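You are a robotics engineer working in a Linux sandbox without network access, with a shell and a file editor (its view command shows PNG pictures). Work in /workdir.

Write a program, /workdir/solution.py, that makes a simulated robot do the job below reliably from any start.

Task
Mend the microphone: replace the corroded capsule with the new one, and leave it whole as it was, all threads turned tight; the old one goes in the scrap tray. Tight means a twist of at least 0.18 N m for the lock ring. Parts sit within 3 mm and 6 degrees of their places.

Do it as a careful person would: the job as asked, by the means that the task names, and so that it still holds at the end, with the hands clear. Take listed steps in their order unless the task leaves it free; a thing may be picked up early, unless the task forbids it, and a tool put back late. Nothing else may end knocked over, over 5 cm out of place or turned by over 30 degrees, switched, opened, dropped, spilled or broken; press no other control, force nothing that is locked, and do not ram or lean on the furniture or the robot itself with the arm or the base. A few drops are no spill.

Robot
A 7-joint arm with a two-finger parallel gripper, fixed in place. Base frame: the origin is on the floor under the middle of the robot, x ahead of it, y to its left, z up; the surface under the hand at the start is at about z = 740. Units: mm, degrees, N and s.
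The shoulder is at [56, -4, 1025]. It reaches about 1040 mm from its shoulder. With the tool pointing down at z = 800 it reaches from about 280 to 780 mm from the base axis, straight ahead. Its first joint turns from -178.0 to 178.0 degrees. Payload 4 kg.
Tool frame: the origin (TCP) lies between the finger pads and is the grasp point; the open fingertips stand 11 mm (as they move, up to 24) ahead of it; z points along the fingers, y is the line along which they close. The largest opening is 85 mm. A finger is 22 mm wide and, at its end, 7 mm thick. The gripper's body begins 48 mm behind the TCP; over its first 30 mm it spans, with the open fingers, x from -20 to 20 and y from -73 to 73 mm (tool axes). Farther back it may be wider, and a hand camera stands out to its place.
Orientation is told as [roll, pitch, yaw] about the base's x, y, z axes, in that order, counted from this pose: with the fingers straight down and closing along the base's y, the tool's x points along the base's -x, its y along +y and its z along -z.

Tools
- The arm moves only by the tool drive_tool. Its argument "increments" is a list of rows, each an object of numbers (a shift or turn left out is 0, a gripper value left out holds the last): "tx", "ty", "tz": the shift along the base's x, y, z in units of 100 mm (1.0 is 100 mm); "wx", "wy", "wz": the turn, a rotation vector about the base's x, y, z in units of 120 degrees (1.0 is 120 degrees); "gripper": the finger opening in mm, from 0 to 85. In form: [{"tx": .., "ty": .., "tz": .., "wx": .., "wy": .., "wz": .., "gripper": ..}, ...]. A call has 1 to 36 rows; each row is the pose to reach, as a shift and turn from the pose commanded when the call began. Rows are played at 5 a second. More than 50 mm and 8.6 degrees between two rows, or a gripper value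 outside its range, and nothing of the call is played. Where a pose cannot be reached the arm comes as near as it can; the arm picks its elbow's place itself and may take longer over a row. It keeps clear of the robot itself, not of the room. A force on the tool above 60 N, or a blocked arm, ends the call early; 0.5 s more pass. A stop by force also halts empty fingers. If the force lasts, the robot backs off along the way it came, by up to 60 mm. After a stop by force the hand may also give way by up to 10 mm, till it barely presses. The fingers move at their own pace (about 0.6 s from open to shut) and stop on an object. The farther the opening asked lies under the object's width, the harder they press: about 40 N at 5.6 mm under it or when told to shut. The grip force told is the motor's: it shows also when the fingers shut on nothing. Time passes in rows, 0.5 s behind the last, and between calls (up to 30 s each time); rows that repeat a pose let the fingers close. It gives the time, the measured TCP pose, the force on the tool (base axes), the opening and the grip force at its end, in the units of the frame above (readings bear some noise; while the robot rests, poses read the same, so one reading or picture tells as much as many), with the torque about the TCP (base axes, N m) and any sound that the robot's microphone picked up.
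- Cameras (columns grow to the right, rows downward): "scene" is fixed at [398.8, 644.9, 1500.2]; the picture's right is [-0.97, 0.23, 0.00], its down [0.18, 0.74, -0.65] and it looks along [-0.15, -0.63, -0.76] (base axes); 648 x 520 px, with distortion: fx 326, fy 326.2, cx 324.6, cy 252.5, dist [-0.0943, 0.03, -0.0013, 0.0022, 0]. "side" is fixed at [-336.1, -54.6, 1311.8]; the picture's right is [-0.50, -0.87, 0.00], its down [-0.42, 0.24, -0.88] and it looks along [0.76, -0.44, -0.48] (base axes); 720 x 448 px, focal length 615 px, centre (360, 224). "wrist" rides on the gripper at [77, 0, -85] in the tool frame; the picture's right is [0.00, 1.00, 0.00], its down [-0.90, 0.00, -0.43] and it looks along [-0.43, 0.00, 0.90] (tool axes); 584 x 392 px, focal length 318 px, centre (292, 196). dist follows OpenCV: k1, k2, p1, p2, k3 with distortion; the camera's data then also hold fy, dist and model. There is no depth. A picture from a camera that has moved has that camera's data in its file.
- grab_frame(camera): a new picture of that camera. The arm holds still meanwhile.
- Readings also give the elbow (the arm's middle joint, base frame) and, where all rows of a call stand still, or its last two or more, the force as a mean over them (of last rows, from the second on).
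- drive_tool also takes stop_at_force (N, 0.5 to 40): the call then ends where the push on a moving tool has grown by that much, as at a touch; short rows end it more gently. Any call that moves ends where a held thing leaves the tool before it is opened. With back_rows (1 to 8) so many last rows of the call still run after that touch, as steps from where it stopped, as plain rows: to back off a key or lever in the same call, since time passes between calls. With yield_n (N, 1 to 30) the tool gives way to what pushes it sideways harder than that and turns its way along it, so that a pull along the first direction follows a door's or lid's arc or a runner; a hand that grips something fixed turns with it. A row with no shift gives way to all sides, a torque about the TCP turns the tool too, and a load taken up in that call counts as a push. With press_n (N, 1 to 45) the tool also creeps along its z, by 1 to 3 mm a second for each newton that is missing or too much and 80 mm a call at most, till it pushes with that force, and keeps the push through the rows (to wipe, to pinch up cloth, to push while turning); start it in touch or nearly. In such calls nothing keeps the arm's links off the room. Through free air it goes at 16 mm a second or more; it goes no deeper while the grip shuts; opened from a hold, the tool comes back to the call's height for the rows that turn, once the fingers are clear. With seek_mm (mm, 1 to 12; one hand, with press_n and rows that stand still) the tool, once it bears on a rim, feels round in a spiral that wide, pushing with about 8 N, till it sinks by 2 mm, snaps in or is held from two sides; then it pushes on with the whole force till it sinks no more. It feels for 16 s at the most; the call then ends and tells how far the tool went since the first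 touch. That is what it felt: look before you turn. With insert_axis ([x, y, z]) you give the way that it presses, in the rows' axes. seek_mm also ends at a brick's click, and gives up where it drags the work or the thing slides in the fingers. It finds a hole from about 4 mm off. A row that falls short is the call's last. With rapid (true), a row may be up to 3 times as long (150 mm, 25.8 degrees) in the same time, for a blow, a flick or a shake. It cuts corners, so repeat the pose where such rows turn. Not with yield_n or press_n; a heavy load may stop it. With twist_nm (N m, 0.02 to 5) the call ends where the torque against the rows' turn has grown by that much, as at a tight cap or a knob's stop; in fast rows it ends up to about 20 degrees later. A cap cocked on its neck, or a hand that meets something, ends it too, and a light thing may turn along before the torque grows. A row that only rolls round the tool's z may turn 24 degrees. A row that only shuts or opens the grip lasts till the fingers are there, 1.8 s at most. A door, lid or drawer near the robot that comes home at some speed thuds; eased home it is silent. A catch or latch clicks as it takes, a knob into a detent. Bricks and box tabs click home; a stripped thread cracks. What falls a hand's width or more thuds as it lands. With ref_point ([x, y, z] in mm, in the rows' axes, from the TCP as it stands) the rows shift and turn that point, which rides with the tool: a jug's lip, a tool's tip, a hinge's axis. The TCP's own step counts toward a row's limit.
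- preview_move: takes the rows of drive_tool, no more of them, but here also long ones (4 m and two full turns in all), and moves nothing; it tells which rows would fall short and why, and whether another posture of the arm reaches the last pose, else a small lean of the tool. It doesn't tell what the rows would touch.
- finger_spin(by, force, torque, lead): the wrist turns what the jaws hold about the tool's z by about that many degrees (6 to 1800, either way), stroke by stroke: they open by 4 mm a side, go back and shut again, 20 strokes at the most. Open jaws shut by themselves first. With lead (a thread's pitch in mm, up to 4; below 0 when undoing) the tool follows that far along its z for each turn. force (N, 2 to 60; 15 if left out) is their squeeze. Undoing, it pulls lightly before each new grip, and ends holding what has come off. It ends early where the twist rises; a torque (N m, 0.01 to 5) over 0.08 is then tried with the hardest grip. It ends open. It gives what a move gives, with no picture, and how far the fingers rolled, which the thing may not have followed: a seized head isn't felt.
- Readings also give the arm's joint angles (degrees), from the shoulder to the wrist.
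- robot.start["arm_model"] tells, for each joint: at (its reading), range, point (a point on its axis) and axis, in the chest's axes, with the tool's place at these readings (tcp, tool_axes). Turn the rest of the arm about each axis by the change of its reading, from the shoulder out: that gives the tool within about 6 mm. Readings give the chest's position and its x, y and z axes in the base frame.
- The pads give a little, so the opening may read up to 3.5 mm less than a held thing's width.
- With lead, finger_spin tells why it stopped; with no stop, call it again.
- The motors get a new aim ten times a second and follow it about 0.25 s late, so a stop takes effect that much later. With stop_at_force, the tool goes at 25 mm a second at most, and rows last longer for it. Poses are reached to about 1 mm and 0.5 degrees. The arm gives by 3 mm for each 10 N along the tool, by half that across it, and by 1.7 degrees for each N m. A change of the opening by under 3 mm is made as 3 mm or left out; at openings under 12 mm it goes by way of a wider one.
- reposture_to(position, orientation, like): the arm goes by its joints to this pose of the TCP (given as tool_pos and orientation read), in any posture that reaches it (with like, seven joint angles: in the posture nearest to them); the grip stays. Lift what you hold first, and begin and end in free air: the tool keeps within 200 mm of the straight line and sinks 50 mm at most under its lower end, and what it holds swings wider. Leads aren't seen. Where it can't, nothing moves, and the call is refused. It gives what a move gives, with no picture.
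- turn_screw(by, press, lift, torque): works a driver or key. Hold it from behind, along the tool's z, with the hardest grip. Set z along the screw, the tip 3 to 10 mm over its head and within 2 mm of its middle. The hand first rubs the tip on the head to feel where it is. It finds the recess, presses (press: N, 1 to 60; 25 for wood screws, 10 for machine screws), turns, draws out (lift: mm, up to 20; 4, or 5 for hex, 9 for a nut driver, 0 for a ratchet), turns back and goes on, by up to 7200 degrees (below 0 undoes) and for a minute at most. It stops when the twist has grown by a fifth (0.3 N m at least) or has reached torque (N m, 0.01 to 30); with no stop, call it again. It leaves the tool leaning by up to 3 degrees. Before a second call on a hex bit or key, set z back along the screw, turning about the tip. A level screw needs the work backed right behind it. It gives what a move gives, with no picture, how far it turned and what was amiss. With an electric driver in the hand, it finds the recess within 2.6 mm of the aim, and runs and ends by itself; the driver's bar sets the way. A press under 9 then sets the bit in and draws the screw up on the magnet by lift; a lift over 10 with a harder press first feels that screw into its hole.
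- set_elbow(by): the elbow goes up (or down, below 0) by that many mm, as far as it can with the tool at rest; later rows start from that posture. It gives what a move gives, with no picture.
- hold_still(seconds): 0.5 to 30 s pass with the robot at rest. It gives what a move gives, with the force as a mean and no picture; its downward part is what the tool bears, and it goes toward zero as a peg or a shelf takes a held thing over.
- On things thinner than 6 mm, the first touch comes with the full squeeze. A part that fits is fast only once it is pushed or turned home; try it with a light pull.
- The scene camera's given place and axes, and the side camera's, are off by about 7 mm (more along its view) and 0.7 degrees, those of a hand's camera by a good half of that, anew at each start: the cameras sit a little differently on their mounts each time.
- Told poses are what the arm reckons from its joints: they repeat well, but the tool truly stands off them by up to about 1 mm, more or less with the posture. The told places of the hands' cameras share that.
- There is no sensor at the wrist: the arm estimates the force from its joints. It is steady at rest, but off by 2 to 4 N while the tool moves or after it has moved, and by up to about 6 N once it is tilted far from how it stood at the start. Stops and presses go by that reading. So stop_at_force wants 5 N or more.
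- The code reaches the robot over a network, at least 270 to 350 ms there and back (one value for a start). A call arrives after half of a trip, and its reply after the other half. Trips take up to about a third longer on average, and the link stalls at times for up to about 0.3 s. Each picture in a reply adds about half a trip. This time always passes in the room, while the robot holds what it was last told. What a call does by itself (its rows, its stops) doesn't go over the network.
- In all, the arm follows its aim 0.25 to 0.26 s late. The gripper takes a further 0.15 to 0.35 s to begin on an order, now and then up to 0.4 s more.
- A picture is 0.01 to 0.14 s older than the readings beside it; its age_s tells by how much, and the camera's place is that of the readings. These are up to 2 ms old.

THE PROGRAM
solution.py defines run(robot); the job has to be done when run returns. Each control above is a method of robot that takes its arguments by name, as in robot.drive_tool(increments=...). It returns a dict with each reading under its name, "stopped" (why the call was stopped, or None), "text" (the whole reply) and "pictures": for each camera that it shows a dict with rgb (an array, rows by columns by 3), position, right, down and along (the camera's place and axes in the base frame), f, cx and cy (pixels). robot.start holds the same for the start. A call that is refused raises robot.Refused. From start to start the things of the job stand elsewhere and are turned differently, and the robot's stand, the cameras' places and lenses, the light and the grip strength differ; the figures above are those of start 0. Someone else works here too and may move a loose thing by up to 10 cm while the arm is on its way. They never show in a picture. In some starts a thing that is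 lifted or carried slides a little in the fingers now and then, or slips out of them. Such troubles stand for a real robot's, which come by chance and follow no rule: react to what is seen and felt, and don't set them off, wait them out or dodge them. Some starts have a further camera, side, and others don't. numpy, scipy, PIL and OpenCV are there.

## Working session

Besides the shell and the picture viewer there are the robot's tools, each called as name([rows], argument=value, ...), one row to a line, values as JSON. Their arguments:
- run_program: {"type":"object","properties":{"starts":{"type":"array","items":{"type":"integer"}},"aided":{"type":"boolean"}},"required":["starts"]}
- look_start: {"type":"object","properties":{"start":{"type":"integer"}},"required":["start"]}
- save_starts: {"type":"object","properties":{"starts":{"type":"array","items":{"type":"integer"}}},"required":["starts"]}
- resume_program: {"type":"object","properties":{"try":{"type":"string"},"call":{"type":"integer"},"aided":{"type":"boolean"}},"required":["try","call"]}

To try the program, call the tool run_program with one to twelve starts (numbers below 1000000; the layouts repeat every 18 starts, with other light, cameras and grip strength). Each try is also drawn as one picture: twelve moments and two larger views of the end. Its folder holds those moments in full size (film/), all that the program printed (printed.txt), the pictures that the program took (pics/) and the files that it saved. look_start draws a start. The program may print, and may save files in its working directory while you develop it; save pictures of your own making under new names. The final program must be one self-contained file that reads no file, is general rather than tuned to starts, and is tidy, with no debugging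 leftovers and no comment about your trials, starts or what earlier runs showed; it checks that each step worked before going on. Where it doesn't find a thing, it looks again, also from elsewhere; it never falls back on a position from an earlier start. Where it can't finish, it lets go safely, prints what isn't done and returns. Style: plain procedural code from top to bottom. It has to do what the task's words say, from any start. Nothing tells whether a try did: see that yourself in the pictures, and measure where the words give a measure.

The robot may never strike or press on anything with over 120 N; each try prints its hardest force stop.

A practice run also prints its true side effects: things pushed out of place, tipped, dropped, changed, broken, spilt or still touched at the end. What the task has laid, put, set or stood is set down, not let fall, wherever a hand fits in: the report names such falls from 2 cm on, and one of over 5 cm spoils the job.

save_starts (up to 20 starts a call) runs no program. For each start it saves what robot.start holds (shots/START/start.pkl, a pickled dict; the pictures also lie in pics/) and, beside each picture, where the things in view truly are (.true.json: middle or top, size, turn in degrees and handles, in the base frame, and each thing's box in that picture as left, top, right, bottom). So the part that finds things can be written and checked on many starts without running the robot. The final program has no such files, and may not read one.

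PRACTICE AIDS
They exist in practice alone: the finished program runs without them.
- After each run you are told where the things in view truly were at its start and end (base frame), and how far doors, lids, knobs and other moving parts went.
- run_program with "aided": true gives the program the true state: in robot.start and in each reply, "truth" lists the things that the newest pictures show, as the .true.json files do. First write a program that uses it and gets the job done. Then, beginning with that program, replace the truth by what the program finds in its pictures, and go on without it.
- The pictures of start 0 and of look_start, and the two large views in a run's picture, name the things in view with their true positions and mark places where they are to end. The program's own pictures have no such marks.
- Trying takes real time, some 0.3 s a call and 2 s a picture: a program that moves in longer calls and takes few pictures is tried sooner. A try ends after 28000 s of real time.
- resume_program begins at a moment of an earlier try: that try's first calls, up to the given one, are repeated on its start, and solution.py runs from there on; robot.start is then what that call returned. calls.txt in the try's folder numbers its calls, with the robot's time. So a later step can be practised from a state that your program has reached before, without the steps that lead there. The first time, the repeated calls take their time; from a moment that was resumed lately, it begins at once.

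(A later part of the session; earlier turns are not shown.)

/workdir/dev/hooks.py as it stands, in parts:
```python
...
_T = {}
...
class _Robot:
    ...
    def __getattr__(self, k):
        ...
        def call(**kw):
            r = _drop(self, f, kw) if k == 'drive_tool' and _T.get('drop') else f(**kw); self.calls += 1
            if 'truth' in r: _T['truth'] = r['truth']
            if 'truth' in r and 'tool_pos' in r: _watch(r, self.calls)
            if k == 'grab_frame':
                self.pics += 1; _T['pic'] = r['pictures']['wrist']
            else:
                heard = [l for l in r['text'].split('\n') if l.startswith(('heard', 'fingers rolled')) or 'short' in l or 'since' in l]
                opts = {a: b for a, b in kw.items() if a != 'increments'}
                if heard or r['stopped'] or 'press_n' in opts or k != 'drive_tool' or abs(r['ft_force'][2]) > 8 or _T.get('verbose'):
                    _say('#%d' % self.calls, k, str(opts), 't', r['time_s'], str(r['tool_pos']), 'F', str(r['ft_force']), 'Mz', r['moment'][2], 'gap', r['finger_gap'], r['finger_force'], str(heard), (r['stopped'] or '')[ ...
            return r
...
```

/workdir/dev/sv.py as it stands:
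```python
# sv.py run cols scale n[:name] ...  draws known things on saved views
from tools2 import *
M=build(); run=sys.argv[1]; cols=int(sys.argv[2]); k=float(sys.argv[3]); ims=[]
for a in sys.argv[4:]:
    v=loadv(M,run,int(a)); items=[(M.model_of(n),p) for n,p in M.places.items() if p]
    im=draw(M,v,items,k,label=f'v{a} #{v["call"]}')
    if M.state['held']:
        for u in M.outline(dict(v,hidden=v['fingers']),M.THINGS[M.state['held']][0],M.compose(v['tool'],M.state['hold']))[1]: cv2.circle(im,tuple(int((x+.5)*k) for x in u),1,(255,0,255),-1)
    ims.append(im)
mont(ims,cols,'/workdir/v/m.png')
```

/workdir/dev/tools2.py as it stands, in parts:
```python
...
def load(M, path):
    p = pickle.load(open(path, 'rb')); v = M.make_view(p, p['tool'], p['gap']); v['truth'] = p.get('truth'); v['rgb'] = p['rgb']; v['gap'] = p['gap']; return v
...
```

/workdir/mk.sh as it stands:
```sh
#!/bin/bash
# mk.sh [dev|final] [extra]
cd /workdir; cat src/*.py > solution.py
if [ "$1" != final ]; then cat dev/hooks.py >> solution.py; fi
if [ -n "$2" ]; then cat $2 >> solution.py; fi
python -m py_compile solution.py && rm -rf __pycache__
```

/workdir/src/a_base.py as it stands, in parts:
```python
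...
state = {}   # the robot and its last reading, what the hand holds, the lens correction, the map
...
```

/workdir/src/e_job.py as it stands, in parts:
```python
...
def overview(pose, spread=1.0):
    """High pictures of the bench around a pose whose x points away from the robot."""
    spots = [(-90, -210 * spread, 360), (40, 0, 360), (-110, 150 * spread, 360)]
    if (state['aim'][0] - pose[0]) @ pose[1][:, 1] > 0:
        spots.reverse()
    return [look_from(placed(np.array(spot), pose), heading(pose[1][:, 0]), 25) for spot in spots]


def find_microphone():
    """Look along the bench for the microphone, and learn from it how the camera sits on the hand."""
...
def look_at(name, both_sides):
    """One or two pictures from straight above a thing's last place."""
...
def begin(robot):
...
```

run_program(starts=[12,13,19,62,63,64,65,66], aided=true)

```text
start 12: the program ran to its end; ended at 943 s after 332 calls; force stops 0; side effects: none; picture: runs/031_start12/film.png
truly, at the start (base frame, mm): studio microphone middle [125.0, -526.0, 783.0], turned 177.0 degrees; foam windshield middle [125.0, -526.0, 862.0], turned 177.0 degrees; capsule middle [78.0, -668.0, 750.0], turned -119.0 degrees; lock ring middle [125.0, -526.0, 820.0], turned 177.0 degrees; scrap tray top [275.0, -635.0, 744.0], turned 0.0 degrees; terminal nut middle [360.0, -400.0, 748.0], turned 180.0 degrees; terminal nut middle [360.0, -460.0, 748.0], turned 180.0 degrees; lamp lens middle [430.0, -460.0, 749.0], turned 180.0 degrees
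truly, at the end (base frame, mm): studio microphone middle [125.0, -526.0, 783.0], turned 176.0 degrees; foam windshield middle [125.0, -527.0, 862.0], turned 174.0 degrees; capsule middle [125.0, -526.0, 841.0], turned -4.0 degrees; lock ring middle [125.0, -526.0, 820.0], turned 7.0 degrees; corroded capsule middle [276.0, -636.0, 754.0], turned -89.0 degrees; scrap tray top [275.0, -635.0, 744.0], turned 0.0 degrees; capsule holder middle [-31.0, -626.0, 749.0], turned 179.0 degrees; scrap tray middle [275.0, -635.0, 751.0], turned -180.0 degrees; fuse cap middle [360.0, -525.0, 753.0], turned 180.0 degrees; pointer knob middle [360.0, -590.0, 748.0], turned -180.0 degrees; terminal nut middle [360.0, -460.0, 748.0], turned 180.0 degrees; screening can middle [360.0, -660.0, 769.0], turned -180.0 degrees; leaflet middle [133.0, -845.0, 873.0], turned 178.0 degrees; terminal nut middle [360.0, -400.0, 748.0], turned 180.0 degrees; label middle [-175.0, -686.0, 815.0], turned 180.0 degrees; pointer knob middle [430.0, -525.0, 748.0], turned -180.0 degrees
truly, parts that move: mailer left inner wall turns from 90 (shut) to 0 (open) degrees: 0 at the start, 0 to 0 on the way, 0 at the end; mailer left wall top turns from 90 (shut) to 0 (open) degrees: 0 at the start, 0 to 0 on the way, 0 at the end; mailer left outer wall turns from 90 (shut) to 0 (open) degrees: -0 at the start, -0 to -0 on the way, -0 at the end; mailer left back ear turns from 90 (shut) to 0 (open) degrees: 0 at the start, 0 to 0 on the way, 0 at the end
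the foam slipped out of the fingers
the ring slipped out of the fingers
the basket slipped out of the fingers
the old capsule slipped out of the fingers
the microphone is mended
calls 328 pics 77 sim 942.6 real 830

start 13: the program ran to its end; ended at 1006 s after 490 calls; force stops 0; side effects: none; picture: runs/031_start13/film.png
truly, at the start (base frame, mm): studio microphone middle [438.0, -289.0, 783.0], turned -142.0 degrees; foam windshield middle [438.0, -289.0, 862.0], turned -142.0 degrees; capsule middle [359.0, -468.0, 750.0], turned -109.0 degrees; lock ring middle [438.0, -289.0, 820.0], turned -142.0 degrees; scrap tray top [573.0, -184.0, 744.0], turned 45.0 degrees; label middle [290.0, -538.0, 815.0], turned -135.0 degrees; safety tape middle [153.0, -422.0, 748.0], turned -139.0 degrees; drive middle [217.0, -486.0, 748.0], turned -133.0 degrees; capsule holder middle [350.0, -393.0, 749.0], turned -135.0 degrees; master tape middle [88.0, -357.0, 748.0], turned -132.0 degrees; label feeder middle [319.0, -566.0, 777.0], turned -135.0 degrees; mailer left inner wall middle [43.0, -485.0, 741.0], turned to 0.0 degrees (shut 90.0, open 0.0); mailer left wall top middle [17.0, -511.0, 741.0], turned to 0.0 degrees (shut 90.0, open 0.0); mailer left outer wall middle [-10.0, -538.0, 741.0], turned to -0.0 degrees (shut 90.0, open 0.0); mailer left back ear middle [42.0, -609.0, 741.0], turned to 0.0 degrees (shut 90.0, open 0.0); mailer left lid wing middle [100.0, -676.0, 741.0], turned to 0.0 degrees (shut 90.0, open 0.0)
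truly, at the end (base frame, mm): studio microphone middle [440.0, -288.0, 783.0], turned -144.0 degrees; mesh basket middle [337.0, -201.0, 770.0], turned -109.0 degrees; foam windshield middle [417.0, -161.0, 768.0], turned -129.0 degrees; capsule middle [352.0, -393.0, 773.0], turned -89.0 degrees; lock ring middle [296.0, -282.0, 748.0], turned -74.0 degrees; corroded capsule middle [547.0, -211.0, 761.0], turned 130.0 degrees; scrap tray top [572.0, -185.0, 744.0], turned 45.0 degrees; capsule holder middle [350.0, -393.0, 749.0], turned -135.0 degrees; leaflet middle [616.0, -447.0, 873.0], turned -135.0 degrees; scrap tray middle [572.0, -185.0, 751.0], turned -135.0 degrees; label middle [290.0, -538.0, 815.0], turned -135.0 degrees; screening can middle [651.0, -142.0, 769.0], turned -135.0 degrees; pointer knob middle [601.0, -92.0, 748.0], turned -135.0 degrees; label feeder middle [319.0, -566.0, 777.0], turned -135.0 degrees; fuse cap middle [555.0, -46.0, 753.0], turned -135.0 degrees; drive middle [217.0, -486.0, 748.0], turned -133.0 degrees
truly, parts that move: mailer left inner wall turns from 90 (shut) to 0 (open) degrees: 0 at the start, 0 to 0 on the way, 0 at the end; mailer left wall top turns from 90 (shut) to 0 (open) degrees: 0 at the start, 0 to 0 on the way, 0 at the end; mailer left outer wall turns from 90 (shut) to 0 (open) degrees: -0 at the start, -0 to -0 on the way, -0 at the end; mailer left back ear turns from 90 (shut) to 0 (open) degrees: 0 at the start, 0 to 0 on the way, 0 at the end; mailer left lid wing turns from 90 (shut) to 0 (open) degrees: 0 at the start, 0 to 0 on the way, 0 at the end; mailer left front ear turns from 90 (shut) to 0 (open) degrees: -0 at the start, -0 to -0 on the way, -0 at the end
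the foam slipped out of the fingers
the ring slipped out of the fingers
the basket slipped out of the fingers
the old capsule slipped out of the fingers
stopping: the new capsule could not be handled
not done: seating the new capsule, seating the basket, seating the ring, seating the foam
calls 486 pics 129 sim 1005.4 real 797

start 19: the program ran to its end; ended at 368 s after 155 calls; force stops 0; side effects: none; picture: runs/031_start19/film.png
truly, at the start (base frame, mm): studio microphone middle [385.0, -309.0, 783.0], turned -139.0 degrees; foam windshield middle [385.0, -309.0, 862.0], turned -139.0 degrees; capsule middle [275.0, -491.0, 750.0], turned -58.0 degrees; lock ring middle [385.0, -309.0, 820.0], turned -139.0 degrees; scrap tray top [573.0, -255.0, 744.0], turned 45.0 degrees; scrap tray middle [573.0, -255.0, 751.0], turned -135.0 degrees; screening can middle [651.0, -212.0, 769.0], turned -135.0 degrees; fuse cap middle [555.0, -117.0, 753.0], turned -135.0 degrees; pointer knob middle [601.0, -163.0, 748.0], turned -135.0 degrees; terminal nut middle [509.0, -71.0, 748.0], turned -135.0 degrees; leaflet middle [622.0, -493.0, 873.0], turned -133.0 degrees; screening can middle [700.0, -163.0, 769.0], turned -135.0 degrees; pointer knob middle [651.0, -113.0, 748.0], turned -135.0 degrees; terminal nut middle [467.0, -28.0, 748.0], turned -135.0 degrees; pointer knob middle [605.0, -67.0, 748.0], turned -135.0 degrees; lamp lens middle [559.0, -21.0, 749.0], turned -135.0 degrees
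truly, at the end (base frame, mm): studio microphone middle [385.0, -309.0, 783.0], turned -139.0 degrees; foam windshield middle [385.0, -309.0, 862.0], turned -139.0 degrees; capsule middle [435.0, -457.0, 750.0], turned -14.0 degrees; lock ring middle [385.0, -309.0, 820.0], turned -139.0 degrees; scrap tray top [573.0, -255.0, 744.0], turned 45.0 degrees; master tape middle [88.0, -428.0, 748.0], turned -132.0 degrees; safety tape middle [153.0, -493.0, 748.0], turned -139.0 degrees; label middle [290.0, -608.0, 815.0], turned -135.0 degrees; drive middle [217.0, -556.0, 748.0], turned -133.0 degrees; capsule holder middle [350.0, -463.0, 749.0], turned -135.0 degrees
truly, parts that move: mailer left inner wall turns from 90 (shut) to 0 (open) degrees: 0 at the start, 0 to 0 on the way, 0 at the end; mailer left wall top turns from 90 (shut) to 0 (open) degrees: 0 at the start, 0 to 0 on the way, 0 at the end; mailer left back ear turns from 90 (shut) to 0 (open) degrees: 0 at the start, 0 to 0 on the way, 0 at the end; mailer left outer wall turns from 90 (shut) to 0 (open) degrees: -0 at the start, -0 to -0 on the way, -0 at the end; mailer left lid wing turns from 90 (shut) to 0 (open) degrees: 0 at the start, 0 to 0 on the way, 0 at the end; mailer left front ear turns from 90 (shut) to 0 (open) degrees: -0 at the start, -0 to -0 on the way, -0 at the end
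the new capsule slipped out of the fingers
the new capsule slipped out of the fingers
stopping: the new capsule was not found
not done: scrapping the old capsule, seating the new capsule, seating the basket, seating the ring, seating the foam
calls 154 pics 49 sim 368.3 real 236

start 62: the program ran to its end; ended at 634 s after 226 calls; force stops 0; side effects: mc worn was dropped, not set down; picture: runs/031_start62/film.png
truly, at the start (base frame, mm): studio microphone middle [159.0, -611.0, 783.0], turned -172.0 degrees; foam windshield middle [159.0, -611.0, 862.0], turned -172.0 degrees; capsule middle [17.0, -761.0, 750.0], turned 24.0 degrees; lock ring middle [159.0, -611.0, 820.0], turned -172.0 degrees; scrap tray top [325.0, -685.0, 744.0], turned 0.0 degrees; terminal nut middle [410.0, -450.0, 748.0], turned 180.0 degrees; terminal nut middle [410.0, -510.0, 748.0], turned 180.0 degrees; fuse cap middle [410.0, -575.0, 753.0], turned 180.0 degrees; lamp lens middle [480.0, -510.0, 749.0], turned 180.0 degrees; pointer knob middle [410.0, -640.0, 748.0], turned -180.0 degrees; pointer knob middle [480.0, -575.0, 748.0], turned -180.0 degrees; scrap tray middle [325.0, -685.0, 751.0], turned 180.0 degrees; screening can middle [410.0, -710.0, 769.0], turned -180.0 degrees
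truly, at the end (base frame, mm): studio microphone middle [159.0, -611.0, 783.0], turned -172.0 degrees; mesh basket middle [113.0, -486.0, 770.0], turned 168.0 degrees; foam windshield middle [33.0, -567.0, 768.0], turned -172.0 degrees; capsule middle [21.0, -676.0, 773.0], turned 62.0 degrees; lock ring middle [234.0, -556.0, 748.0], turned -84.0 degrees; corroded capsule middle [268.0, -661.0, 763.0], turned 83.0 degrees; scrap tray top [330.0, -688.0, 744.0], turned 1.0 degrees; master tape middle [-140.0, -465.0, 748.0], turned -177.0 degrees; safety tape middle [-140.0, -557.0, 748.0], turned 176.0 degrees; label middle [-125.0, -736.0, 815.0], turned 180.0 degrees; drive middle [-140.0, -647.0, 748.0], turned -178.0 degrees; capsule holder middle [20.0, -675.0, 749.0], turned -180.0 degrees
truly, parts that move: mailer left inner wall turns from 90 (shut) to 0 (open) degrees: 0 at the start, 0 to 0 on the way, 0 at the end; mailer left wall top turns from 90 (shut) to 0 (open) degrees: 0 at the start, 0 to 0 on the way, 0 at the end; mailer left lid wing turns from 90 (shut) to 0 (open) degrees: 0 at the start, 0 to 0 on the way, 0 at the end; mailer left back ear turns from 90 (shut) to 0 (open) degrees: 0 at the start, 0 to 0 on the way, 0 at the end; mailer left outer wall turns from 90 (shut) to 0 (open) degrees: -0 at the start, -0 to -0 on the way, -0 at the end; mailer left front ear turns from 90 (shut) to 0 (open) degrees: -0 at the start, -0 to -0 on the way, -0 at the end
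the ring slipped out of the fingers
the basket slipped out of the fingers
the old capsule slipped out of the fingers
stopping: the old capsule was not found
not done: scrapping the old capsule, seating the new capsule, seating the basket, seating the ring, seating the foam
calls 222 pics 58 sim 633.6 real 500

start 63: the program ran to its end; ended at 937 s after 336 calls; force stops 0; side effects: none; picture: runs/031_start63/film.png
truly, at the start (base frame, mm): studio microphone middle [282.0, -474.0, 783.0], turned 177.0 degrees; foam windshield middle [282.0, -474.0, 862.0], turned 177.0 degrees; capsule middle [273.0, -638.0, 750.0], turned -54.0 degrees; lock ring middle [282.0, -474.0, 820.0], turned 177.0 degrees; scrap tray top [425.0, -585.0, 744.0], turned 0.0 degrees; master tape middle [-40.0, -365.0, 748.0], turned -177.0 degrees; safety tape middle [-40.0, -457.0, 748.0], turned 176.0 degrees; mailer left inner wall middle [-162.0, -424.0, 741.0], turned to 0.0 degrees (shut 90.0, open 0.0); label middle [-25.0, -636.0, 815.0], turned 180.0 degrees; drive middle [-40.0, -547.0, 748.0], turned -178.0 degrees; mailer left wall top middle [-199.0, -424.0, 741.0], turned to 0.0 degrees (shut 90.0, open 0.0); mailer left outer wall middle [-237.0, -424.0, 741.0], turned to -0.0 degrees (shut 90.0, open 0.0); mailer left front ear middle [-251.0, -336.0, 741.0], turned to -0.0 degrees (shut 90.0, open 0.0); mailer left back ear middle [-251.0, -511.0, 741.0], turned to 0.0 degrees (shut 90.0, open 0.0); capsule holder middle [120.0, -575.0, 749.0], turned -180.0 degrees
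truly, at the end (base frame, mm): studio microphone middle [282.0, -474.0, 783.0], turned 176.0 degrees; foam windshield middle [281.0, -474.0, 862.0], turned 176.0 degrees; capsule middle [282.0, -474.0, 841.0], turned -4.0 degrees; lock ring middle [282.0, -474.0, 820.0], turned -141.0 degrees; corroded capsule middle [421.0, -587.0, 754.0], turned 89.0 degrees; scrap tray top [426.0, -586.0, 744.0], turned 0.0 degrees; scrap tray middle [426.0, -586.0, 751.0], turned 180.0 degrees; capsule holder middle [120.0, -575.0, 749.0], turned -180.0 degrees; fuse cap middle [510.0, -475.0, 753.0], turned 180.0 degrees; pointer knob middle [510.0, -540.0, 748.0], turned -180.0 degrees; terminal nut middle [510.0, -410.0, 748.0], turned 180.0 degrees; screening can middle [510.0, -610.0, 769.0], turned -180.0 degrees; leaflet middle [273.0, -789.0, 873.0], turned 177.0 degrees; terminal nut middle [510.0, -350.0, 748.0], turned 180.0 degrees; pointer knob middle [580.0, -475.0, 748.0], turned -180.0 degrees; label middle [-25.0, -636.0, 815.0], turned 180.0 degrees
truly, parts that move: mailer left inner wall turns from 90 (shut) to 0 (open) degrees: 0 at the start, 0 to 0 on the way, 0 at the end; mailer left wall top turns from 90 (shut) to 0 (open) degrees: 0 at the start, 0 to 0 on the way, 0 at the end; mailer left outer wall turns from 90 (shut) to 0 (open) degrees: -0 at the start, -0 to -0 on the way, -0 at the end; mailer left front ear turns from 90 (shut) to 0 (open) degrees: -0 at the start, -0 to -0 on the way, -0 at the end; mailer left back ear turns from 90 (shut) to 0 (open) degrees: 0 at the start, 0 to 0 on the way, 0 at the end
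the foam slipped out of the fingers
the ring slipped out of the fingers
the old capsule slipped out of the fingers
the microphone is mended
calls 333 pics 79 sim 936.7 real 820

start 64: the program ran to its end; ended at 1038 s after 374 calls; force stops 0; side effects: none; picture: runs/031_start64/film.png
truly, at the start (base frame, mm): studio microphone middle [246.0, -548.0, 783.0], turned -174.0 degrees; foam windshield middle [246.0, -548.0, 862.0], turned -174.0 degrees; capsule middle [165.0, -444.0, 750.0], turned -5.0 degrees; lock ring middle [246.0, -548.0, 820.0], turned -174.0 degrees; scrap tray top [425.0, -535.0, 744.0], turned 0.0 degrees; terminal nut middle [510.0, -300.0, 748.0], turned 180.0 degrees; terminal nut middle [510.0, -360.0, 748.0], turned 180.0 degrees; lamp lens middle [580.0, -360.0, 749.0], turned 180.0 degrees; fuse cap middle [510.0, -425.0, 753.0], turned 180.0 degrees; pointer knob middle [580.0, -425.0, 748.0], turned -180.0 degrees; pointer knob middle [510.0, -490.0, 748.0], turned -180.0 degrees; pointer knob middle [580.0, -490.0, 748.0], turned -180.0 degrees; scrap tray middle [425.0, -535.0, 751.0], turned 180.0 degrees; screening can middle [510.0, -560.0, 769.0], turned -180.0 degrees; screening can middle [580.0, -560.0, 769.0], turned -180.0 degrees
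truly, at the end (base frame, mm): studio microphone middle [245.0, -546.0, 783.0], turned -175.0 degrees; foam windshield middle [245.0, -546.0, 862.0], turned -165.0 degrees; capsule middle [245.0, -546.0, 841.0], turned 5.0 degrees; lock ring middle [245.0, -546.0, 820.0], turned -124.0 degrees; corroded capsule middle [446.0, -534.0, 754.0], turned -90.0 degrees; scrap tray top [426.0, -535.0, 744.0], turned 0.0 degrees; leaflet middle [269.0, -732.0, 873.0], turned 180.0 degrees; capsule holder middle [120.0, -525.0, 749.0], turned -180.0 degrees; scrap tray middle [426.0, -535.0, 751.0], turned 180.0 degrees; label middle [-25.0, -586.0, 815.0], turned 180.0 degrees; screening can middle [510.0, -560.0, 769.0], turned -180.0 degrees; label feeder middle [-25.0, -626.0, 777.0], turned 180.0 degrees; pointer knob middle [510.0, -490.0, 748.0], turned -180.0 degrees; fuse cap middle [510.0, -425.0, 753.0], turned 180.0 degrees; drive middle [-40.0, -497.0, 748.0], turned -178.0 degrees; screening can middle [580.0, -560.0, 769.0], turned -180.0 degrees
truly, parts that move: mailer left inner wall turns from 90 (shut) to 0 (open) degrees: 0 at the start, 0 to 0 on the way, 0 at the end; mailer left wall top turns from 90 (shut) to 0 (open) degrees: 0 at the start, 0 to 0 on the way, 0 at the end; mailer left lid wing turns from 90 (shut) to 0 (open) degrees: 0 at the start, 0 to 0 on the way, 0 at the end; mailer left back ear turns from 90 (shut) to 0 (open) degrees: 0 at the start, 0 to 0 on the way, 0 at the end; mailer left outer wall turns from 90 (shut) to 0 (open) degrees: -0 at the start, -0 to -0 on the way, -0 at the end
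the foam slipped out of the fingers
the ring slipped out of the fingers
the old capsule slipped out of the fingers
the microphone is mended
calls 370 pics 84 sim 1037.7 real 932

start 65: the program ran to its end; ended at 831 s after 282 calls; force stops 0; side effects: none; picture: runs/031_start65/film.png
truly, at the start (base frame, mm): studio microphone middle [476.0, -290.0, 783.0], turned -133.0 degrees; foam windshield middle [476.0, -290.0, 862.0], turned -133.0 degrees; capsule middle [314.0, -395.0, 750.0], turned -143.0 degrees; lock ring middle [476.0, -290.0, 820.0], turned -133.0 degrees; scrap tray top [643.0, -184.0, 744.0], turned 45.0 degrees; terminal nut middle [580.0, 0.0, 748.0], turned -135.0 degrees; fuse cap middle [626.0, -46.0, 753.0], turned -135.0 degrees; terminal nut middle [537.0, 42.0, 748.0], turned -135.0 degrees; lamp lens middle [629.0, 49.0, 749.0], turned -135.0 degrees; pointer knob middle [672.0, -92.0, 748.0], turned -135.0 degrees; pointer knob middle [675.0, 3.0, 748.0], turned -135.0 degrees; scrap tray middle [643.0, -184.0, 751.0], turned -135.0 degrees; screening can middle [721.0, -142.0, 769.0], turned -135.0 degrees; pointer knob middle [721.0, -43.0, 748.0], turned -135.0 degrees; screening can middle [771.0, -92.0, 769.0], turned -135.0 degrees
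truly, at the end (base frame, mm): studio microphone middle [474.0, -288.0, 783.0], turned -73.0 degrees; foam windshield middle [474.0, -287.0, 862.0], turned -133.0 degrees; capsule middle [474.0, -288.0, 841.0], turned -73.0 degrees; lock ring middle [474.0, -288.0, 820.0], turned -134.0 degrees; corroded capsule middle [632.0, -198.0, 754.0], turned 135.0 degrees; scrap tray top [644.0, -184.0, 744.0], turned 45.0 degrees; capsule holder middle [311.0, -326.0, 749.0], turned -140.0 degrees; leaflet middle [718.0, -394.0, 873.0], turned -137.0 degrees; scrap tray middle [644.0, -184.0, 751.0], turned -135.0 degrees; label middle [361.0, -538.0, 815.0], turned -135.0 degrees; screening can middle [721.0, -142.0, 769.0], turned -135.0 degrees; label feeder middle [389.0, -566.0, 777.0], turned -135.0 degrees; drive middle [288.0, -486.0, 748.0], turned -133.0 degrees; pointer knob middle [672.0, -92.0, 748.0], turned -135.0 degrees; fuse cap middle [626.0, -46.0, 753.0], turned -135.0 degrees; safety tape middle [224.0, -422.0, 748.0], turned -139.0 degrees
truly, parts that move: mailer left inner wall turns from 90 (shut) to 0 (open) degrees: 0 at the start, 0 to 0 on the way, 0 at the end; mailer left wall top turns from 90 (shut) to 0 (open) degrees: 0 at the start, 0 to 0 on the way, 0 at the end; mailer left outer wall turns from 90 (shut) to 0 (open) degrees: -0 at the start, -0 to -0 on the way, -0 at the end; mailer left back ear turns from 90 (shut) to 0 (open) degrees: 0 at the start, 0 to 0 on the way, 0 at the end; mailer left front ear turns from 90 (shut) to 0 (open) degrees: -0 at the start, -0 to -0 on the way, -0 at the end; mailer left lid wing turns from 90 (shut) to 0 (open) degrees: 0 at the start, 0 to 0 on the way, 0 at the end
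the ring slipped out of the fingers
the basket slipped out of the fingers
the microphone is mended
calls 280 pics 57 sim 831.2 real 773

start 66: the program ran to its end; ended at 866 s after 314 calls; force stops 0; side effects: none; picture: runs/031_start66/film.png
truly, at the start (base frame, mm): studio microphone middle [125.0, -526.0, 783.0], turned 177.0 degrees; foam windshield middle [125.0, -526.0, 862.0], turned 177.0 degrees; capsule middle [78.0, -668.0, 750.0], turned -119.0 degrees; lock ring middle [125.0, -526.0, 820.0], turned 177.0 degrees; scrap tray top [275.0, -635.0, 744.0], turned 0.0 degrees; master tape middle [-190.0, -415.0, 748.0], turned -177.0 degrees; safety tape middle [-190.0, -507.0, 748.0], turned 176.0 degrees; mailer left inner wall middle [-312.0, -474.0, 741.0], turned to 0.0 degrees (shut 90.0, open 0.0); mailer left wall top middle [-349.0, -474.0, 741.0], turned to 0.0 degrees (shut 90.0, open 0.0); mailer left front ear middle [-401.0, -386.0, 741.0], turned to -0.0 degrees (shut 90.0, open 0.0); mailer left outer wall middle [-387.0, -474.0, 741.0], turned to -0.0 degrees (shut 90.0, open 0.0); drive middle [-190.0, -597.0, 748.0], turned -178.0 degrees; label middle [-175.0, -686.0, 815.0], turned 180.0 degrees; mailer left back ear middle [-401.0, -561.0, 741.0], turned to 0.0 degrees (shut 90.0, open 0.0); capsule holder middle [-30.0, -625.0, 749.0], turned -180.0 degrees; mailer front wall middle [-510.0, -385.0, 741.0], turned to 0.0 degrees (shut 90.0, open 0.0)
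truly, at the end (base frame, mm): studio microphone middle [123.0, -525.0, 783.0], turned -32.0 degrees; foam windshield middle [122.0, -526.0, 862.0], turned 175.0 degrees; capsule middle [123.0, -525.0, 841.0], turned -32.0 degrees; lock ring middle [123.0, -525.0, 820.0], turned 131.0 degrees; corroded capsule middle [273.0, -640.0, 754.0], turned 90.0 degrees; scrap tray top [275.0, -635.0, 744.0], turned 0.0 degrees; capsule holder middle [-30.0, -625.0, 749.0], turned 180.0 degrees; scrap tray middle [275.0, -635.0, 751.0], turned -180.0 degrees; fuse cap middle [360.0, -525.0, 753.0], turned 180.0 degrees; pointer knob middle [360.0, -590.0, 748.0], turned -180.0 degrees; terminal nut middle [360.0, -460.0, 748.0], turned 180.0 degrees; screening can middle [360.0, -660.0, 769.0], turned -180.0 degrees; leaflet middle [133.0, -845.0, 873.0], turned 178.0 degrees; terminal nut middle [360.0, -400.0, 748.0], turned 180.0 degrees; label middle [-175.0, -686.0, 815.0], turned 180.0 degrees; pointer knob middle [430.0, -525.0, 748.0], turned -180.0 degrees
truly, parts that move: mailer left inner wall turns from 90 (shut) to 0 (open) degrees: 0 at the start, 0 to 0 on the way, 0 at the end; mailer left wall top turns from 90 (shut) to 0 (open) degrees: 0 at the start, 0 to 0 on the way, 0 at the end; mailer left front ear turns from 90 (shut) to 0 (open) degrees: -0 at the start, -0 to -0 on the way, -0 at the end; mailer left outer wall turns from 90 (shut) to 0 (open) degrees: -0 at the start, -0 to -0 on the way, -0 at the end; mailer left back ear turns from 90 (shut) to 0 (open) degrees: 0 at the start, 0 to 0 on the way, 0 at the end; mailer front wall turns from 90 (shut) to 0 (open) degrees: 0 at the start, 0 to 0 on the way, 0 at the end
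the foam slipped out of the fingers
the ring slipped out of the fingers
the basket slipped out of the fingers
the old capsule slipped out of the fingers
the microphone is mended
calls 310 pics 65 sim 865.8 real 792
```

```bash
cd /workdir && n=$(grep -n "> plug_in" runs/031_start13/log.txt | head -1 | cut -d: -f1); sed -n "$((n-12)),$((n+42))p" runs/031_start13/log.txt | sed -E 's/ +/ /g' | cut -c1-200
```

```text
 < locate (v72) <[ 572. -184.2 740. ] yaw 44.8 tilt 0.0> T [573.0, -184.0, 751.0] y-135.0 t0
 #313 drive_tool {'stop_at_force': 7} t 802.00 [558.0, -193.6, 789.2] F [2.2, 1.4, 1.1] Mz -0.16 gap 12.20 43.70 [] stopped in row 7: the force on the tool changed by as much as was asked; the command
 < descend -0.50
 !! MOVED old capsule #315 [ 558. -199. 767.] -> T [545.0, -211.0, 761.0] y133.0 t64 tool <[ 557.7 -192.9 839.6] yaw -49.3 tilt 23.3>
< scrap False
> scrap old capsule #315 t805
 > in_tray #315 t805
 > locate tray #315 t805
 fit (v73) moved [-1.1 -0.8 0. ] turn [0. 0. 0.1] q 0.73
 < locate (v73) <[ 570.9 -185. 740. ] yaw 44.9 tilt 0.0> T [572.0, -185.0, 751.0] y-135.0 t0
 < in_tray True T [547.0, -211.0, 761.0] y130.0 t65
< scrap True
> plug_in new capsule #317 t808
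 > locate microphone True #317 t808
 #318 drive_tool {} t 812.00 [459.4, -271.5, 945.4] F [-0.2, 1.0, -0.2] Mz -0.26 gap 39.70 0.00 ['out of reach, approached as far as the arm can: row 11 (row 11: joint 1 at its end (1 is at the should
 #320 drive_tool {} t 814.30 [459.2, -271.8, 945.3] F [0.4, 1.8, 0.9] Mz -0.11 gap 39.70 0.00 ['out of reach, approached as far as the arm can: row 5 (row 5: joint 1 at its end (1 is at the shoulder);
 #321 drive_tool {} t 816.50 [456.4, -273.6, 946.2] F [0.3, 2.3, 1.2] Mz -0.14 gap 39.70 0.10 ['out of reach, approached as far as the arm can: row 5 (row 5: joint 1 at its end (1 is at the shoulder);
 fit (v74, v75) moved [1.6 1. 0. ] turn [0. 0. 0.] q 0.96
 fit (v74, v75) moved [-0. -0. 0.] turn [0. 0. 0.3] q 0.96
 < locate (v74, v75) <[ 439.3 -287.1 740. ] yaw 36.3 tilt 0.0> T [440.0, -288.0, 783.0] y-144.0 t0
 > stand_up new capsule #322 t816
 > locate new capsule False #322 t816
 #323 drive_tool {} t 818.50 [454.8, -275.0, 946.3] F [1.1, 1.8, 0.3] Mz -0.09 gap 39.70 0.10 ['out of reach, approached as far as the arm can: row 3 (row 3: joint 1 at its end (1 is at the shoulder);
 fit (v76) moved [0.5 0.9 0. ] turn [-0. 0.9 -3.2] q 0.84
 < locate (v76) <[ 352.1 -391.4 782. ] yaw -91.1 tilt 1.2> T [352.0, -393.0, 773.0] y-89.0 t0
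 < stand_up True
 < best_of (14.14, <[ 352.1 -391.4 792. ] yaw -91.1 tilt 0.0>)
 #325 drive_tool {} t 821.00 [456.3, -274.5, 947.4] F [0.0, 1.8, -1.0] Mz -0.18 gap 31.70 0.00 ['out of reach, approached as far as the arm can: row 3 (row 3: joint 1 at its end (1 is at the shoulder)
 fit (v77) moved [-0.3 -0.3 0. ] turn [-0. -0. -0.7] q 0.83
 #327 drive_tool {} t 822.50 [455.4, -275.9, 947.3] F [-0.5, 2.2, -1.9] Mz -0.26 gap 31.70 0.00 ['out of reach, approached as far as the arm can: row 1 (row 1: joint 1 at its end (1 is at the shoulder
 #328 drive_tool {'stop_at_force': 7} t 823.50 [455.1, -277.7, 946.0] F [0.1, 2.2, 0.7] Mz -0.07 gap 31.70 0.00 ['out of reach, approached as far as the arm can: row 1 (row 1: joint 1 at its end (1 is
 < descend 154.00
 #329 drive_tool {} t 824.70 [455.6, -276.5, 992.3] F [-0.8, 1.1, -1.1] Mz -0.15 gap 31.70 0.20 ['out of reach, approached as far as the arm can: row 2 (row 2: joint 1 at its end (1 is at the shoulder
 < close_on False hold <[-1.5 0. 13.2] yaw 179.1 tilt 29.5> world <[ 454.3 -276.7 979. ] yaw 173.7 tilt 29.9> gap 31.70 0.20
< plug_in False
> plug_in new capsule #329 t825
 > locate microphone True #329 t825
 #330 drive_tool {} t 826.10 [456.6, -275.5, 991.7] F [-1.0, 1.3, -0.8] Mz -0.08 gap 31.70 0.10 ['out of reach, approached as far as the arm can: row 3 (row 3: joint 1 at its end (1 is at the shoulder
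 #332 drive_tool {} t 828.00 [458.3, -275.1, 992.2] F [-1.0, 3.2, -0.4] Mz -0.13 gap 31.70 0.10 ['out of reach, approached as far as the arm can: row 3 (row 3: joint 1 at its end (1 is at the shoulder
 fit (v78, v79) moved [-0.1 0.2 0. ] turn [0. 0. 0.] q 0.97
 fit (v78, v79) moved [-0. -0. 0.] turn [0. 0. 0.2] q 0.97
 < locate (v78, v79) <[ 439.1 -287. 740. ] yaw 36.2 tilt 0.0> T [440.0, -288.0, 783.0] y-144.0 t0
 > stand_up new capsule #334 t829
 > locate new capsule False #334 t829
 #335 drive_tool {} t 831.40 [455.1, -278.3, 945.7] F [-1.2, 2.6, -0.8] Mz -0.18 gap 31.70 0.10 ['out of reach, approached as far as the arm can: row 3 (row 3: joint 1 at its end (1 is at the shoulder
 fit (v80) moved [-0.2 0.2 0. ] turn [0. 0.4 0.3] q 0.81
 < locate (v80) <[ 351.9 -391.2 782. ] yaw -90.8 tilt 1.6> T [352.0, -393.0, 773.0] y-89.0 t0
 < stand_up True
 < best_of (12.86, <[ 351.9 -391.2 792. ] yaw 89.2 tilt 0.0>)
 #337 drive_tool {} t 833.40 [455.6, -278.1, 945.6] F [-1.0, 2.0, 0.0] Mz -0.22 gap 31.70 0.10 ['out of reach, approached as far as the arm can: row 3 (row 3: joint 1 at its end (1 is at the shoulder)
 fit (v81) moved [ 0.3 -0.2 0. ] turn [-0. -0. -0.7] q 0.83
 #339 drive_tool {} t 834.90 [455.9, -279.3, 946.7] F [-0.1, 2.8, 0.1] Mz -0.10 gap 31.70 0.10 ['out of reach, approached as far as the arm can: row 1 (row 1: joint 1 at its end (1 is at the shoulder)
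 #340 drive_tool {'stop_at_force': 7} t 835.90 [454.8, -279.5, 944.5] F [-1.0, 1.3, 0.6] Mz -0.26 gap 31.70 0.10 ['out of reach, approached as far as the arm can: row 1 (row 1: joint 1 at its end (1 i
 < descend 152.50
 < close_on False hold <[-1.5 0. 13.2] yaw 179.1 tilt 29.5> world <[ 454.5 -279.2 982.4] yaw 176.1 tilt 30.2> gap 31.70 0.10
```

```bash
cd /workdir && grep -v "^ *fit" runs/031_start19/log.txt | sed -n '8,75p' | sed -E 's/ +/ /g' | cut -c1-190
```

```text
> stand_up new capsule #27 t58
 > locate new capsule True #27 t58
 < locate (v13, v14) <[ 267.9 -496. 749. ] yaw -59.3 tilt 78.2> T [275.0, -491.0, 750.0] y-58.0 t100
 < best_of (14.91, <[ 290.3 -482.8 765.5] yaw -149.3 tilt 0.0>, 37.00, 24)
 < descend -0.30
 < close_on True hold <[25.9 0. 16.5] yaw -90.0 tilt 78.2> world <[ 268. -496.1 749.2] yaw -57.1 tilt 78.2> T [274.0, -492.0, 750.0] y-59.0 t100 gap 24.00 44.70
 < best_of (23.63, <[ 457.5 -412.6 749. ] yaw -50.0 tilt 80.0>)
 > set_down <[ 457.5 -412.6 749. ] yaw -50.0 tilt 80.0> #37 t85
 !! DROP new capsule row 3 [478.1, -395.0, 867.3] None None
 !! SLID new capsule #39 in tool [18.7 0.2 15.7] -> [-23. -8.2 116.6] T [498.0, -389.0, 750.0] y-118.0 t100 tool <[ 478.1 -395. 867.3] yaw -140.0 tilt 1.9> gap 0.00
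 #39 drive_tool {} t 95.40 [478.1, -395.0, 867.3] F [2.6, -1.9, -0.6] Mz -0.11 gap 0.00 35.10 [] the held thing left the tool
 #40 hold_still {'seconds': 1} t 97.30 [478.1, -395.0, 867.3] F [2.8, -1.9, -0.5] Mz -0.12 gap 0.00 35.60 [] 
> find_lost #40 t97
 > survey #43 t103
< find_lost None ['microphone', 'holder', 'tray', 'new capsule'] ['old capsule', 'basket', 'ring', 'foam']
> stand_up new capsule #49 t115
 > locate new capsule True #49 t115
 search new capsule <[ 491.1 -385.7 749. ] yaw -116.9 tilt 74.8> [0.66, 0.64, 0.61, 0.58, 0.57] T [498.0, -389.0, 750.0] y-118.0 t100
 search new capsule <[ 491.1 -385.6 749. ] yaw -118.4 tilt 80.1> [0.66, 0.59, 0.54, 0.53, 0.51] T [498.0, -389.0, 750.0] y-118.0 t100
 search new capsule <[ 491.2 -385.7 749. ] yaw -117.6 tilt 73.3> [0.69, 0.63, 0.57, 0.54, 0.52] T [498.0, -389.0, 750.0] y-118.0 t100
 < locate (v21, v22) <[ 491.3 -385.9 749. ] yaw -119.8 tilt 72.9> T [498.0, -389.0, 750.0] y-118.0 t100
 < best_of (18.17, <[ 491.3 -385.9 765.5] yaw -29.8 tilt 0.0>, 46.00, 33)
 < descend 0.20
 < close_on True hold <[ 0. -0. 16.5] yaw 90.0 tilt 72.8> world <[ 491.8 -385.9 749.2] yaw -118.7 tilt 72.9> T [499.0, -389.0, 750.0] y-118.0 t100 gap 33.10 44.30
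 < best_of (24.14, <[ 457.5 -412.6 749. ] yaw -70.0 tilt 80.0>)
 > set_down <[ 457.5 -412.6 749. ] yaw -70.0 tilt 80.0> #64 t155
 #68 drive_tool {'stop_at_force': 7} t 167.80 [459.7, -412.4, 767.6] F [1.4, -1.6, -0.1] Mz -0.10 gap 33.10 44.20 [] stopped in row 6: the force on the tool changed by as much as was asked; 
 #69 drive_tool {'stop_at_force': 7} t 169.50 [459.5, -412.3, 767.6] F [1.6, -1.5, 0.1] Mz -0.23 gap 33.10 44.10 [] stopped in row 4: the force on the tool changed by as much as was asked; t
 < descend 2.18
< stand_up False
> stand_up new capsule #71 t173
 > locate new capsule True #71 t173
 search new capsule <[ 456.8 -413.5 749. ] yaw -68.8 tilt 77.6> [0.77, 0.77, 0.74, 0.74, 0.62] T [464.0, -410.0, 750.0] y-69.0 t100
 < locate (v24, v25) <[ 456.9 -413.5 749. ] yaw -68.7 tilt 77.4> T [464.0, -410.0, 750.0] y-69.0 t100
 > locate holder #76 t184
 < locate (v26) <[ 350.5 -463.8 740. ] yaw 45.0 tilt 0.0> T [350.0, -463.0, 749.0] y-135.0 t0
 < descend -0.30
 < close_on True hold <[-6.5 -0. 18. ] yaw 90.0 tilt 47.6> world <[ 456.1 -413.8 748.9] yaw -67.7 tilt 77.5> T [465.0, -411.0, 750.0] y-69.0 t100 gap 32.90 44.60
 < best_of (25, <[ 350.5 -463.8 782. ] yaw -70.0 tilt 0.0>)
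 < measure_hold None hold <[-5.2 0.2 17.1] yaw 89.4 tilt 45.9> world <[ 351.4 -463.6 816.1] yaw -70.1 tilt 2.0> T [350.0, -465.0, 808.0] y-69.0 t8
 #90 drive_tool {'stop_at_force': 7} t 218.30 [365.2, -458.6, 798.9] F [1.8, 0.4, 0.1] Mz -0.17 gap 32.40 44.40 [] stopped in row 1: the force on the tool changed by as much as was asked; th
 #91 drive_tool {'stop_at_force': 7} t 219.90 [365.4, -458.2, 798.8] F [2.0, 0.5, 0.1] Mz -0.18 gap 32.40 45.00 [] stopped in row 4: the force on the tool changed by as much as was asked; th
 < descend 8.63
 < best_of (24.13, <[ 457.5 -412.6 749. ] yaw -70.0 tilt 80.0>)
 > set_down <[ 457.5 -412.6 749. ] yaw -70.0 tilt 80.0> #91 t220
 #96 drive_tool {'stop_at_force': 7} t 235.50 [447.1, -416.0, 764.9] F [2.3, -1.8, 0.5] Mz 0.34 gap 32.40 44.90 [] stopped in row 6: the force on the tool changed by as much as was asked; th
 < descend 1.61
< stand_up False
> stand_up new capsule #98 t239
 > locate new capsule True #98 t239
 search new capsule <[ 458.4 -412.8 749. ] yaw -79.3 tilt 77.9> [0.79, 0.79, 0.72, 0.72, 0.63] T [466.0, -411.0, 750.0] y-79.0 t100
 < locate (v29, v30) <[ 458.5 -412.9 749. ] yaw -79.1 tilt 77.6> T [466.0, -411.0, 750.0] y-79.0 t100
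 > locate holder #103 t251
 < locate (v31) <[ 350.7 -464.1 740. ] yaw 45.1 tilt 0.0> T [350.0, -463.0, 749.0] y-135.0 t0
 < descend -0.20
 < close_on True hold <[-6.5 -0. 18. ] yaw 90.0 tilt 47.4> world <[ 458.1 -413.2 749.1] yaw -77.8 tilt 77.5> T [467.0, -412.0, 751.0] y-79.0 t100 gap 32.90 44.70
 < best_of (25, <[ 350.7 -464.1 782. ] yaw -70.0 tilt 0.0>)
 !! SLID new capsule #112 in tool [ 0.1 0.7 24.3] -> [-90.1 39.5 37.6] T [435.0, -458.0, 752.0] y-14.0 t99 tool <[ 447.3 -415.1 847.4] yaw 12.0 tilt 54.9> gap 0.00
 #112 drive_tool {} t 271.50 [447.3, -415.1, 847.4] F [0.8, -2.6, -2.3] Mz 0.08 gap 0.00 33.00 [] stopped in row 5: the held thing left the tool; the commanded pose is now the measured one
 #113 hold_still {'seconds': 1} t 273.40 [447.3, -415.1, 847.4] F [0.8, -2.8, -2.1] Mz 0.10 gap 0.00 32.60 [] 
> find_lost #113 t273
 > survey #116 t279
< find_lost None ['microphone', 'holder', 'tray', 'new capsule'] ['old capsule', 'basket', 'ring', 'foam']
> stand_up new capsule #123 t292
 > locate new capsule True #123 t292
 search new capsule None [0.38, 0.37, 0.37, 0.35, 0.35] T [435.0, -457.0, 750.0] y-14.0 t100
 search new capsule None [0.38, 0.37, 0.37, 0.35, 0.35] T [435.0, -457.0, 750.0] y-14.0 t100
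 > survey 1.00 .. #128 t306
```

```bash
cd /workdir && sed -n '1,3p;319,323p' runs/031_start13/calls.txt | cut -c1-420; ls runs/031_start13 | grep -v "^v[0-9]"; grep -m1 "out of reach" runs/031_start13/log.txt | cut -c1-600; grep -l "out of reach" runs/0[23]*/log.txt | tr '\n' ' '; echo; grep -h "out of reach" runs/029*/log.txt runs/030*/log.txt | cut -c1-260 | head; python dev/sv.py 031_start19 2 0.9 35 36; grep -A6 "> locate new capsule True #123" runs/031_start19/log.txt | cut -c1-150
```

```text
1 4.7 s drive_tool
2 5.7 s drive_tool
3 6.0 s grab_frame
319 805.0 s drive_tool
320 808.3 s drive_tool
321 808.6 s grab_frame
322 812.0 s drive_tool
323 812.3 s grab_frame
calls.txt
film
film.png
log.txt
pics
printed.txt
solution.py
    #262 drive_tool {} t 710.80 [458.7, -270.9, 946.2] F [-0.2, 2.5, -0.6] Mz -0.20 gap 85.10 0.10 ['out of reach, approached as far as the arm can: row 11 (row 11: joint 1 at its end (1 is at the shoulder); short by 15.0 mm and 6.0 degrees)'] 
runs/022_start16/log.txt runs/022_start17/log.txt runs/027_start19/log.txt runs/028_start19/log.txt runs/031_start13/log.txt 
  > locate new capsule True #123 t292
    search new capsule None [0.38, 0.37, 0.37, 0.35, 0.35] T [435.0, -457.0, 750.0] y-14.0 t100
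    fit (v36, v37) moved [-1.4 -2.5  0. ] turn [-0.1  0.  -0.6] q 0.08
    search new capsule None [0.38, 0.37, 0.37, 0.35, 0.35] T [435.0, -457.0, 750.0] y-14.0 t100
    > survey 1.00 .. #128 t306
      fit (v38, v39, v40) moved [ 0.  -0.1  0. ] turn [0. 0. 0.] q 0.95
      fit (v38, v39, v40) moved [0.1 0.3 0. ] turn [ 0.   0.  -0.1] q 0.93
```

View /workdir/v/m.png

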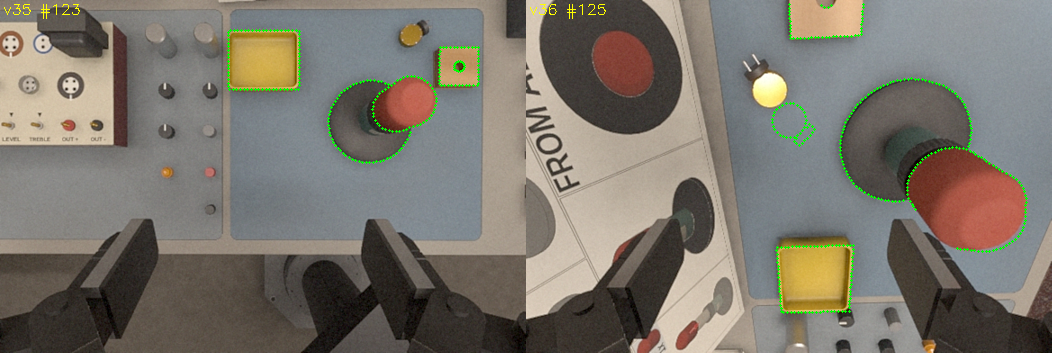

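```bash
cd /workdir && for r in 027_start19 028_start19; do grep -m2 "out of reach" runs/$r/log.txt | cut -c1-280; done; n=$(grep -n -m1 "out of reach" runs/031_start13/log.txt | cut -d: -f1); sed -n "$((n-14)),$((n+6))p" runs/031_start13/log.txt | grep -v "^ *fit" | sed -E 's/ +/ /g' | cut -c1-170; python - <<'EOF'
import pickle,glob,numpy as np,cv2
for n in (36,37):
    p=pickle.load(open('/workdir/runs/031_start19/v%03d.pkl'%n,'rb')); im=cv2.imdecode(p['rgb'],1)
    q=np.array([429,-455,755.])-p['position']; u=q@p['right']/(q@p['along'])*p['f']+p['cx']; v=q@p['down']/(q@p['along'])*p['f']+p['cy']
    print(n,round(u),round(v),[im[int(v)+a,int(u)+b].tolist() for a,b in((0,0),(8,0),(0,8),(-8,0),(0,-8))])
EOF
cat dev/t30.py
```

```text
      #308 drive_tool {} t 817.60 [294.8, -381.7, 1100.0] F [0.7, -1.3, -1.2] Mz -0.07 gap 36.50 0.00 ['out of reach, approached as far as the arm can: row 6 (row 6: joint 1 at its end (1 is at the shoulder); short by 9.0 mm and 0.0 degrees)'] 
      #224 drive_tool {} t 619.30 [295.1, -381.8, 1100.5] F [1.4, -2.4, -1.6] Mz -0.09 gap 84.70 0.00 ['out of reach, approached as far as the arm can: row 6 (row 6: joint 1 at its end (1 is at the shoulder); short by 10.0 mm and 0.0 degrees)'] 
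< find_lost None ['microphone', 'holder', 'tray', 'new capsule', 'foam', 'ring', 'basket', 'old capsule'] []
> scrap old capsule #259 t703
 > in_tray #259 t703
 > locate tray #259 t703
 < locate (v56) <[ 572.1 -184.1 740. ] yaw 44.8 tilt 0.0> T [573.0, -184.0, 751.0] y-135.0 t0
 < in_tray False T [440.0, -292.0, 847.0] y93.0 t26
 > locate old capsule True #261 t707
 #262 drive_tool {} t 710.80 [458.7, -270.9, 946.2] F [-0.2, 2.5, -0.6] Mz -0.20 gap 85.10 0.10 ['out of reach, approached as far as the arm can: row 11 (row 11: joint 1 
 #264 drive_tool {} t 713.10 [457.2, -271.5, 945.3] F [-0.2, 1.4, -0.4] Mz -0.22 gap 85.10 0.00 ['out of reach, approached as far as the arm can: row 5 (row 5: joint 1 at
 #265 drive_tool {} t 714.70 [454.3, -272.4, 945.8] F [-0.2, 1.0, -0.2] Mz -0.11 gap 85.10 0.00 ['out of reach, approached as far as the arm can: row 4 (row 4: joint 1 at
 search old capsule <[ 443.3 -292.6 856. ] yaw 92.6 tilt 26.0> [0.86, 0.86, 0.86, 0.85, 0.85] T [440.0, -292.0, 847.0] y93.0 t26
 < locate (v57, v58) <[ 443.3 -292.6 856. ] yaw 92.6 tilt 26.0> T [440.0, -292.0, 847.0] y93.0 t26
 < best_of (7.06, <[ 443.3 -292.6 866. ] yaw -87.4 tilt 0.0>)
36 273 93 [[254, 251, 204], [254, 255, 145], [254, 253, 157], [255, 255, 237], [255, 254, 219]]
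37 308 183 [[234, 225, 217], [85, 82, 79], [86, 62, 28], [245, 243, 239], [105, 87, 67]]
from tools2 import *
import time
M=build()
N={'ring':'lock ring','old capsule':'corroded capsule','new capsule':'capsule','foam':'foam windshield','basket':'mesh basket'}
def t(run,ns,name,near=True):
    vs=[loadv(M,run,n) for n in ns]; M.fallen.add(name); T=truth(vs[0],N[name]) or truth(vs[1],N[name])
    t0=time.time()
    spots=M.patches(vs,name,M.around((np.array(T['centre']),),150)); p=M.search(vs,name,spots)
    print(run,ns,name,T['centre'],T['tilt'],'->',None if not p else (p[0].round(1), round(np.degrees(np.arccos(p[1][2,2]))), round(M.agreement(vs,M.model_of(name),p),2)), 'spots', [round(np.hypot(*(s-T['centre'])[:2])) for s in spots], round(time.time()-t0,1))
    return vs,p
if __name__=='__main__':
  t('027_start12',(38,39),'ring'); t('027_start12',(41,42),'ring'); t('027_start13',(34,35),'ring'); t('027_start13',(36,37),'ring'); t('027_start36',(31,32),'ring'); t('027_start36',(33,34),'ring');t('027_start36',(53,54),'ring')
  t('027_start19',(66,67),'old capsule'); t('027_start25',(39,40),'old capsule'); t('027_start37',(60,61),'old capsule'); t('027_start34',(55,56),'old capsule'); t('027_start34',(51,52,53),'old capsule')
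```

```bash
cd /workdir && cat > dev/x5.py <<'EOF'
_T['joints'] = True
def _run(robot):
    begin(robot)
    find_microphone()
    for _ in range(5):
        overview(state['mat'])
        look_at('microphone', True)
EOF
python - <<'EOF'
p='/workdir/dev/hooks.py'
s=open(p).read()
s=s.replace("""            if 'truth' in r: _T['truth'] = r['truth']
""","""            if 'truth' in r: _T['truth'] = r['truth']
            if 'joint angles' in r and k != 'grab_frame': print(self.calls, k, r['tool_pos'], r['orientation'], r['joint angles'], r['elbow'], sep=' | ', file=_jl, flush=True)
""").replace("_T = {}\n","_T = {}\n_jl = open('joints.txt', 'w')\n",1)
open(p,'w').write(s)
EOF
./mk.sh dev dev/x5.py
```

```text
(no output)
```

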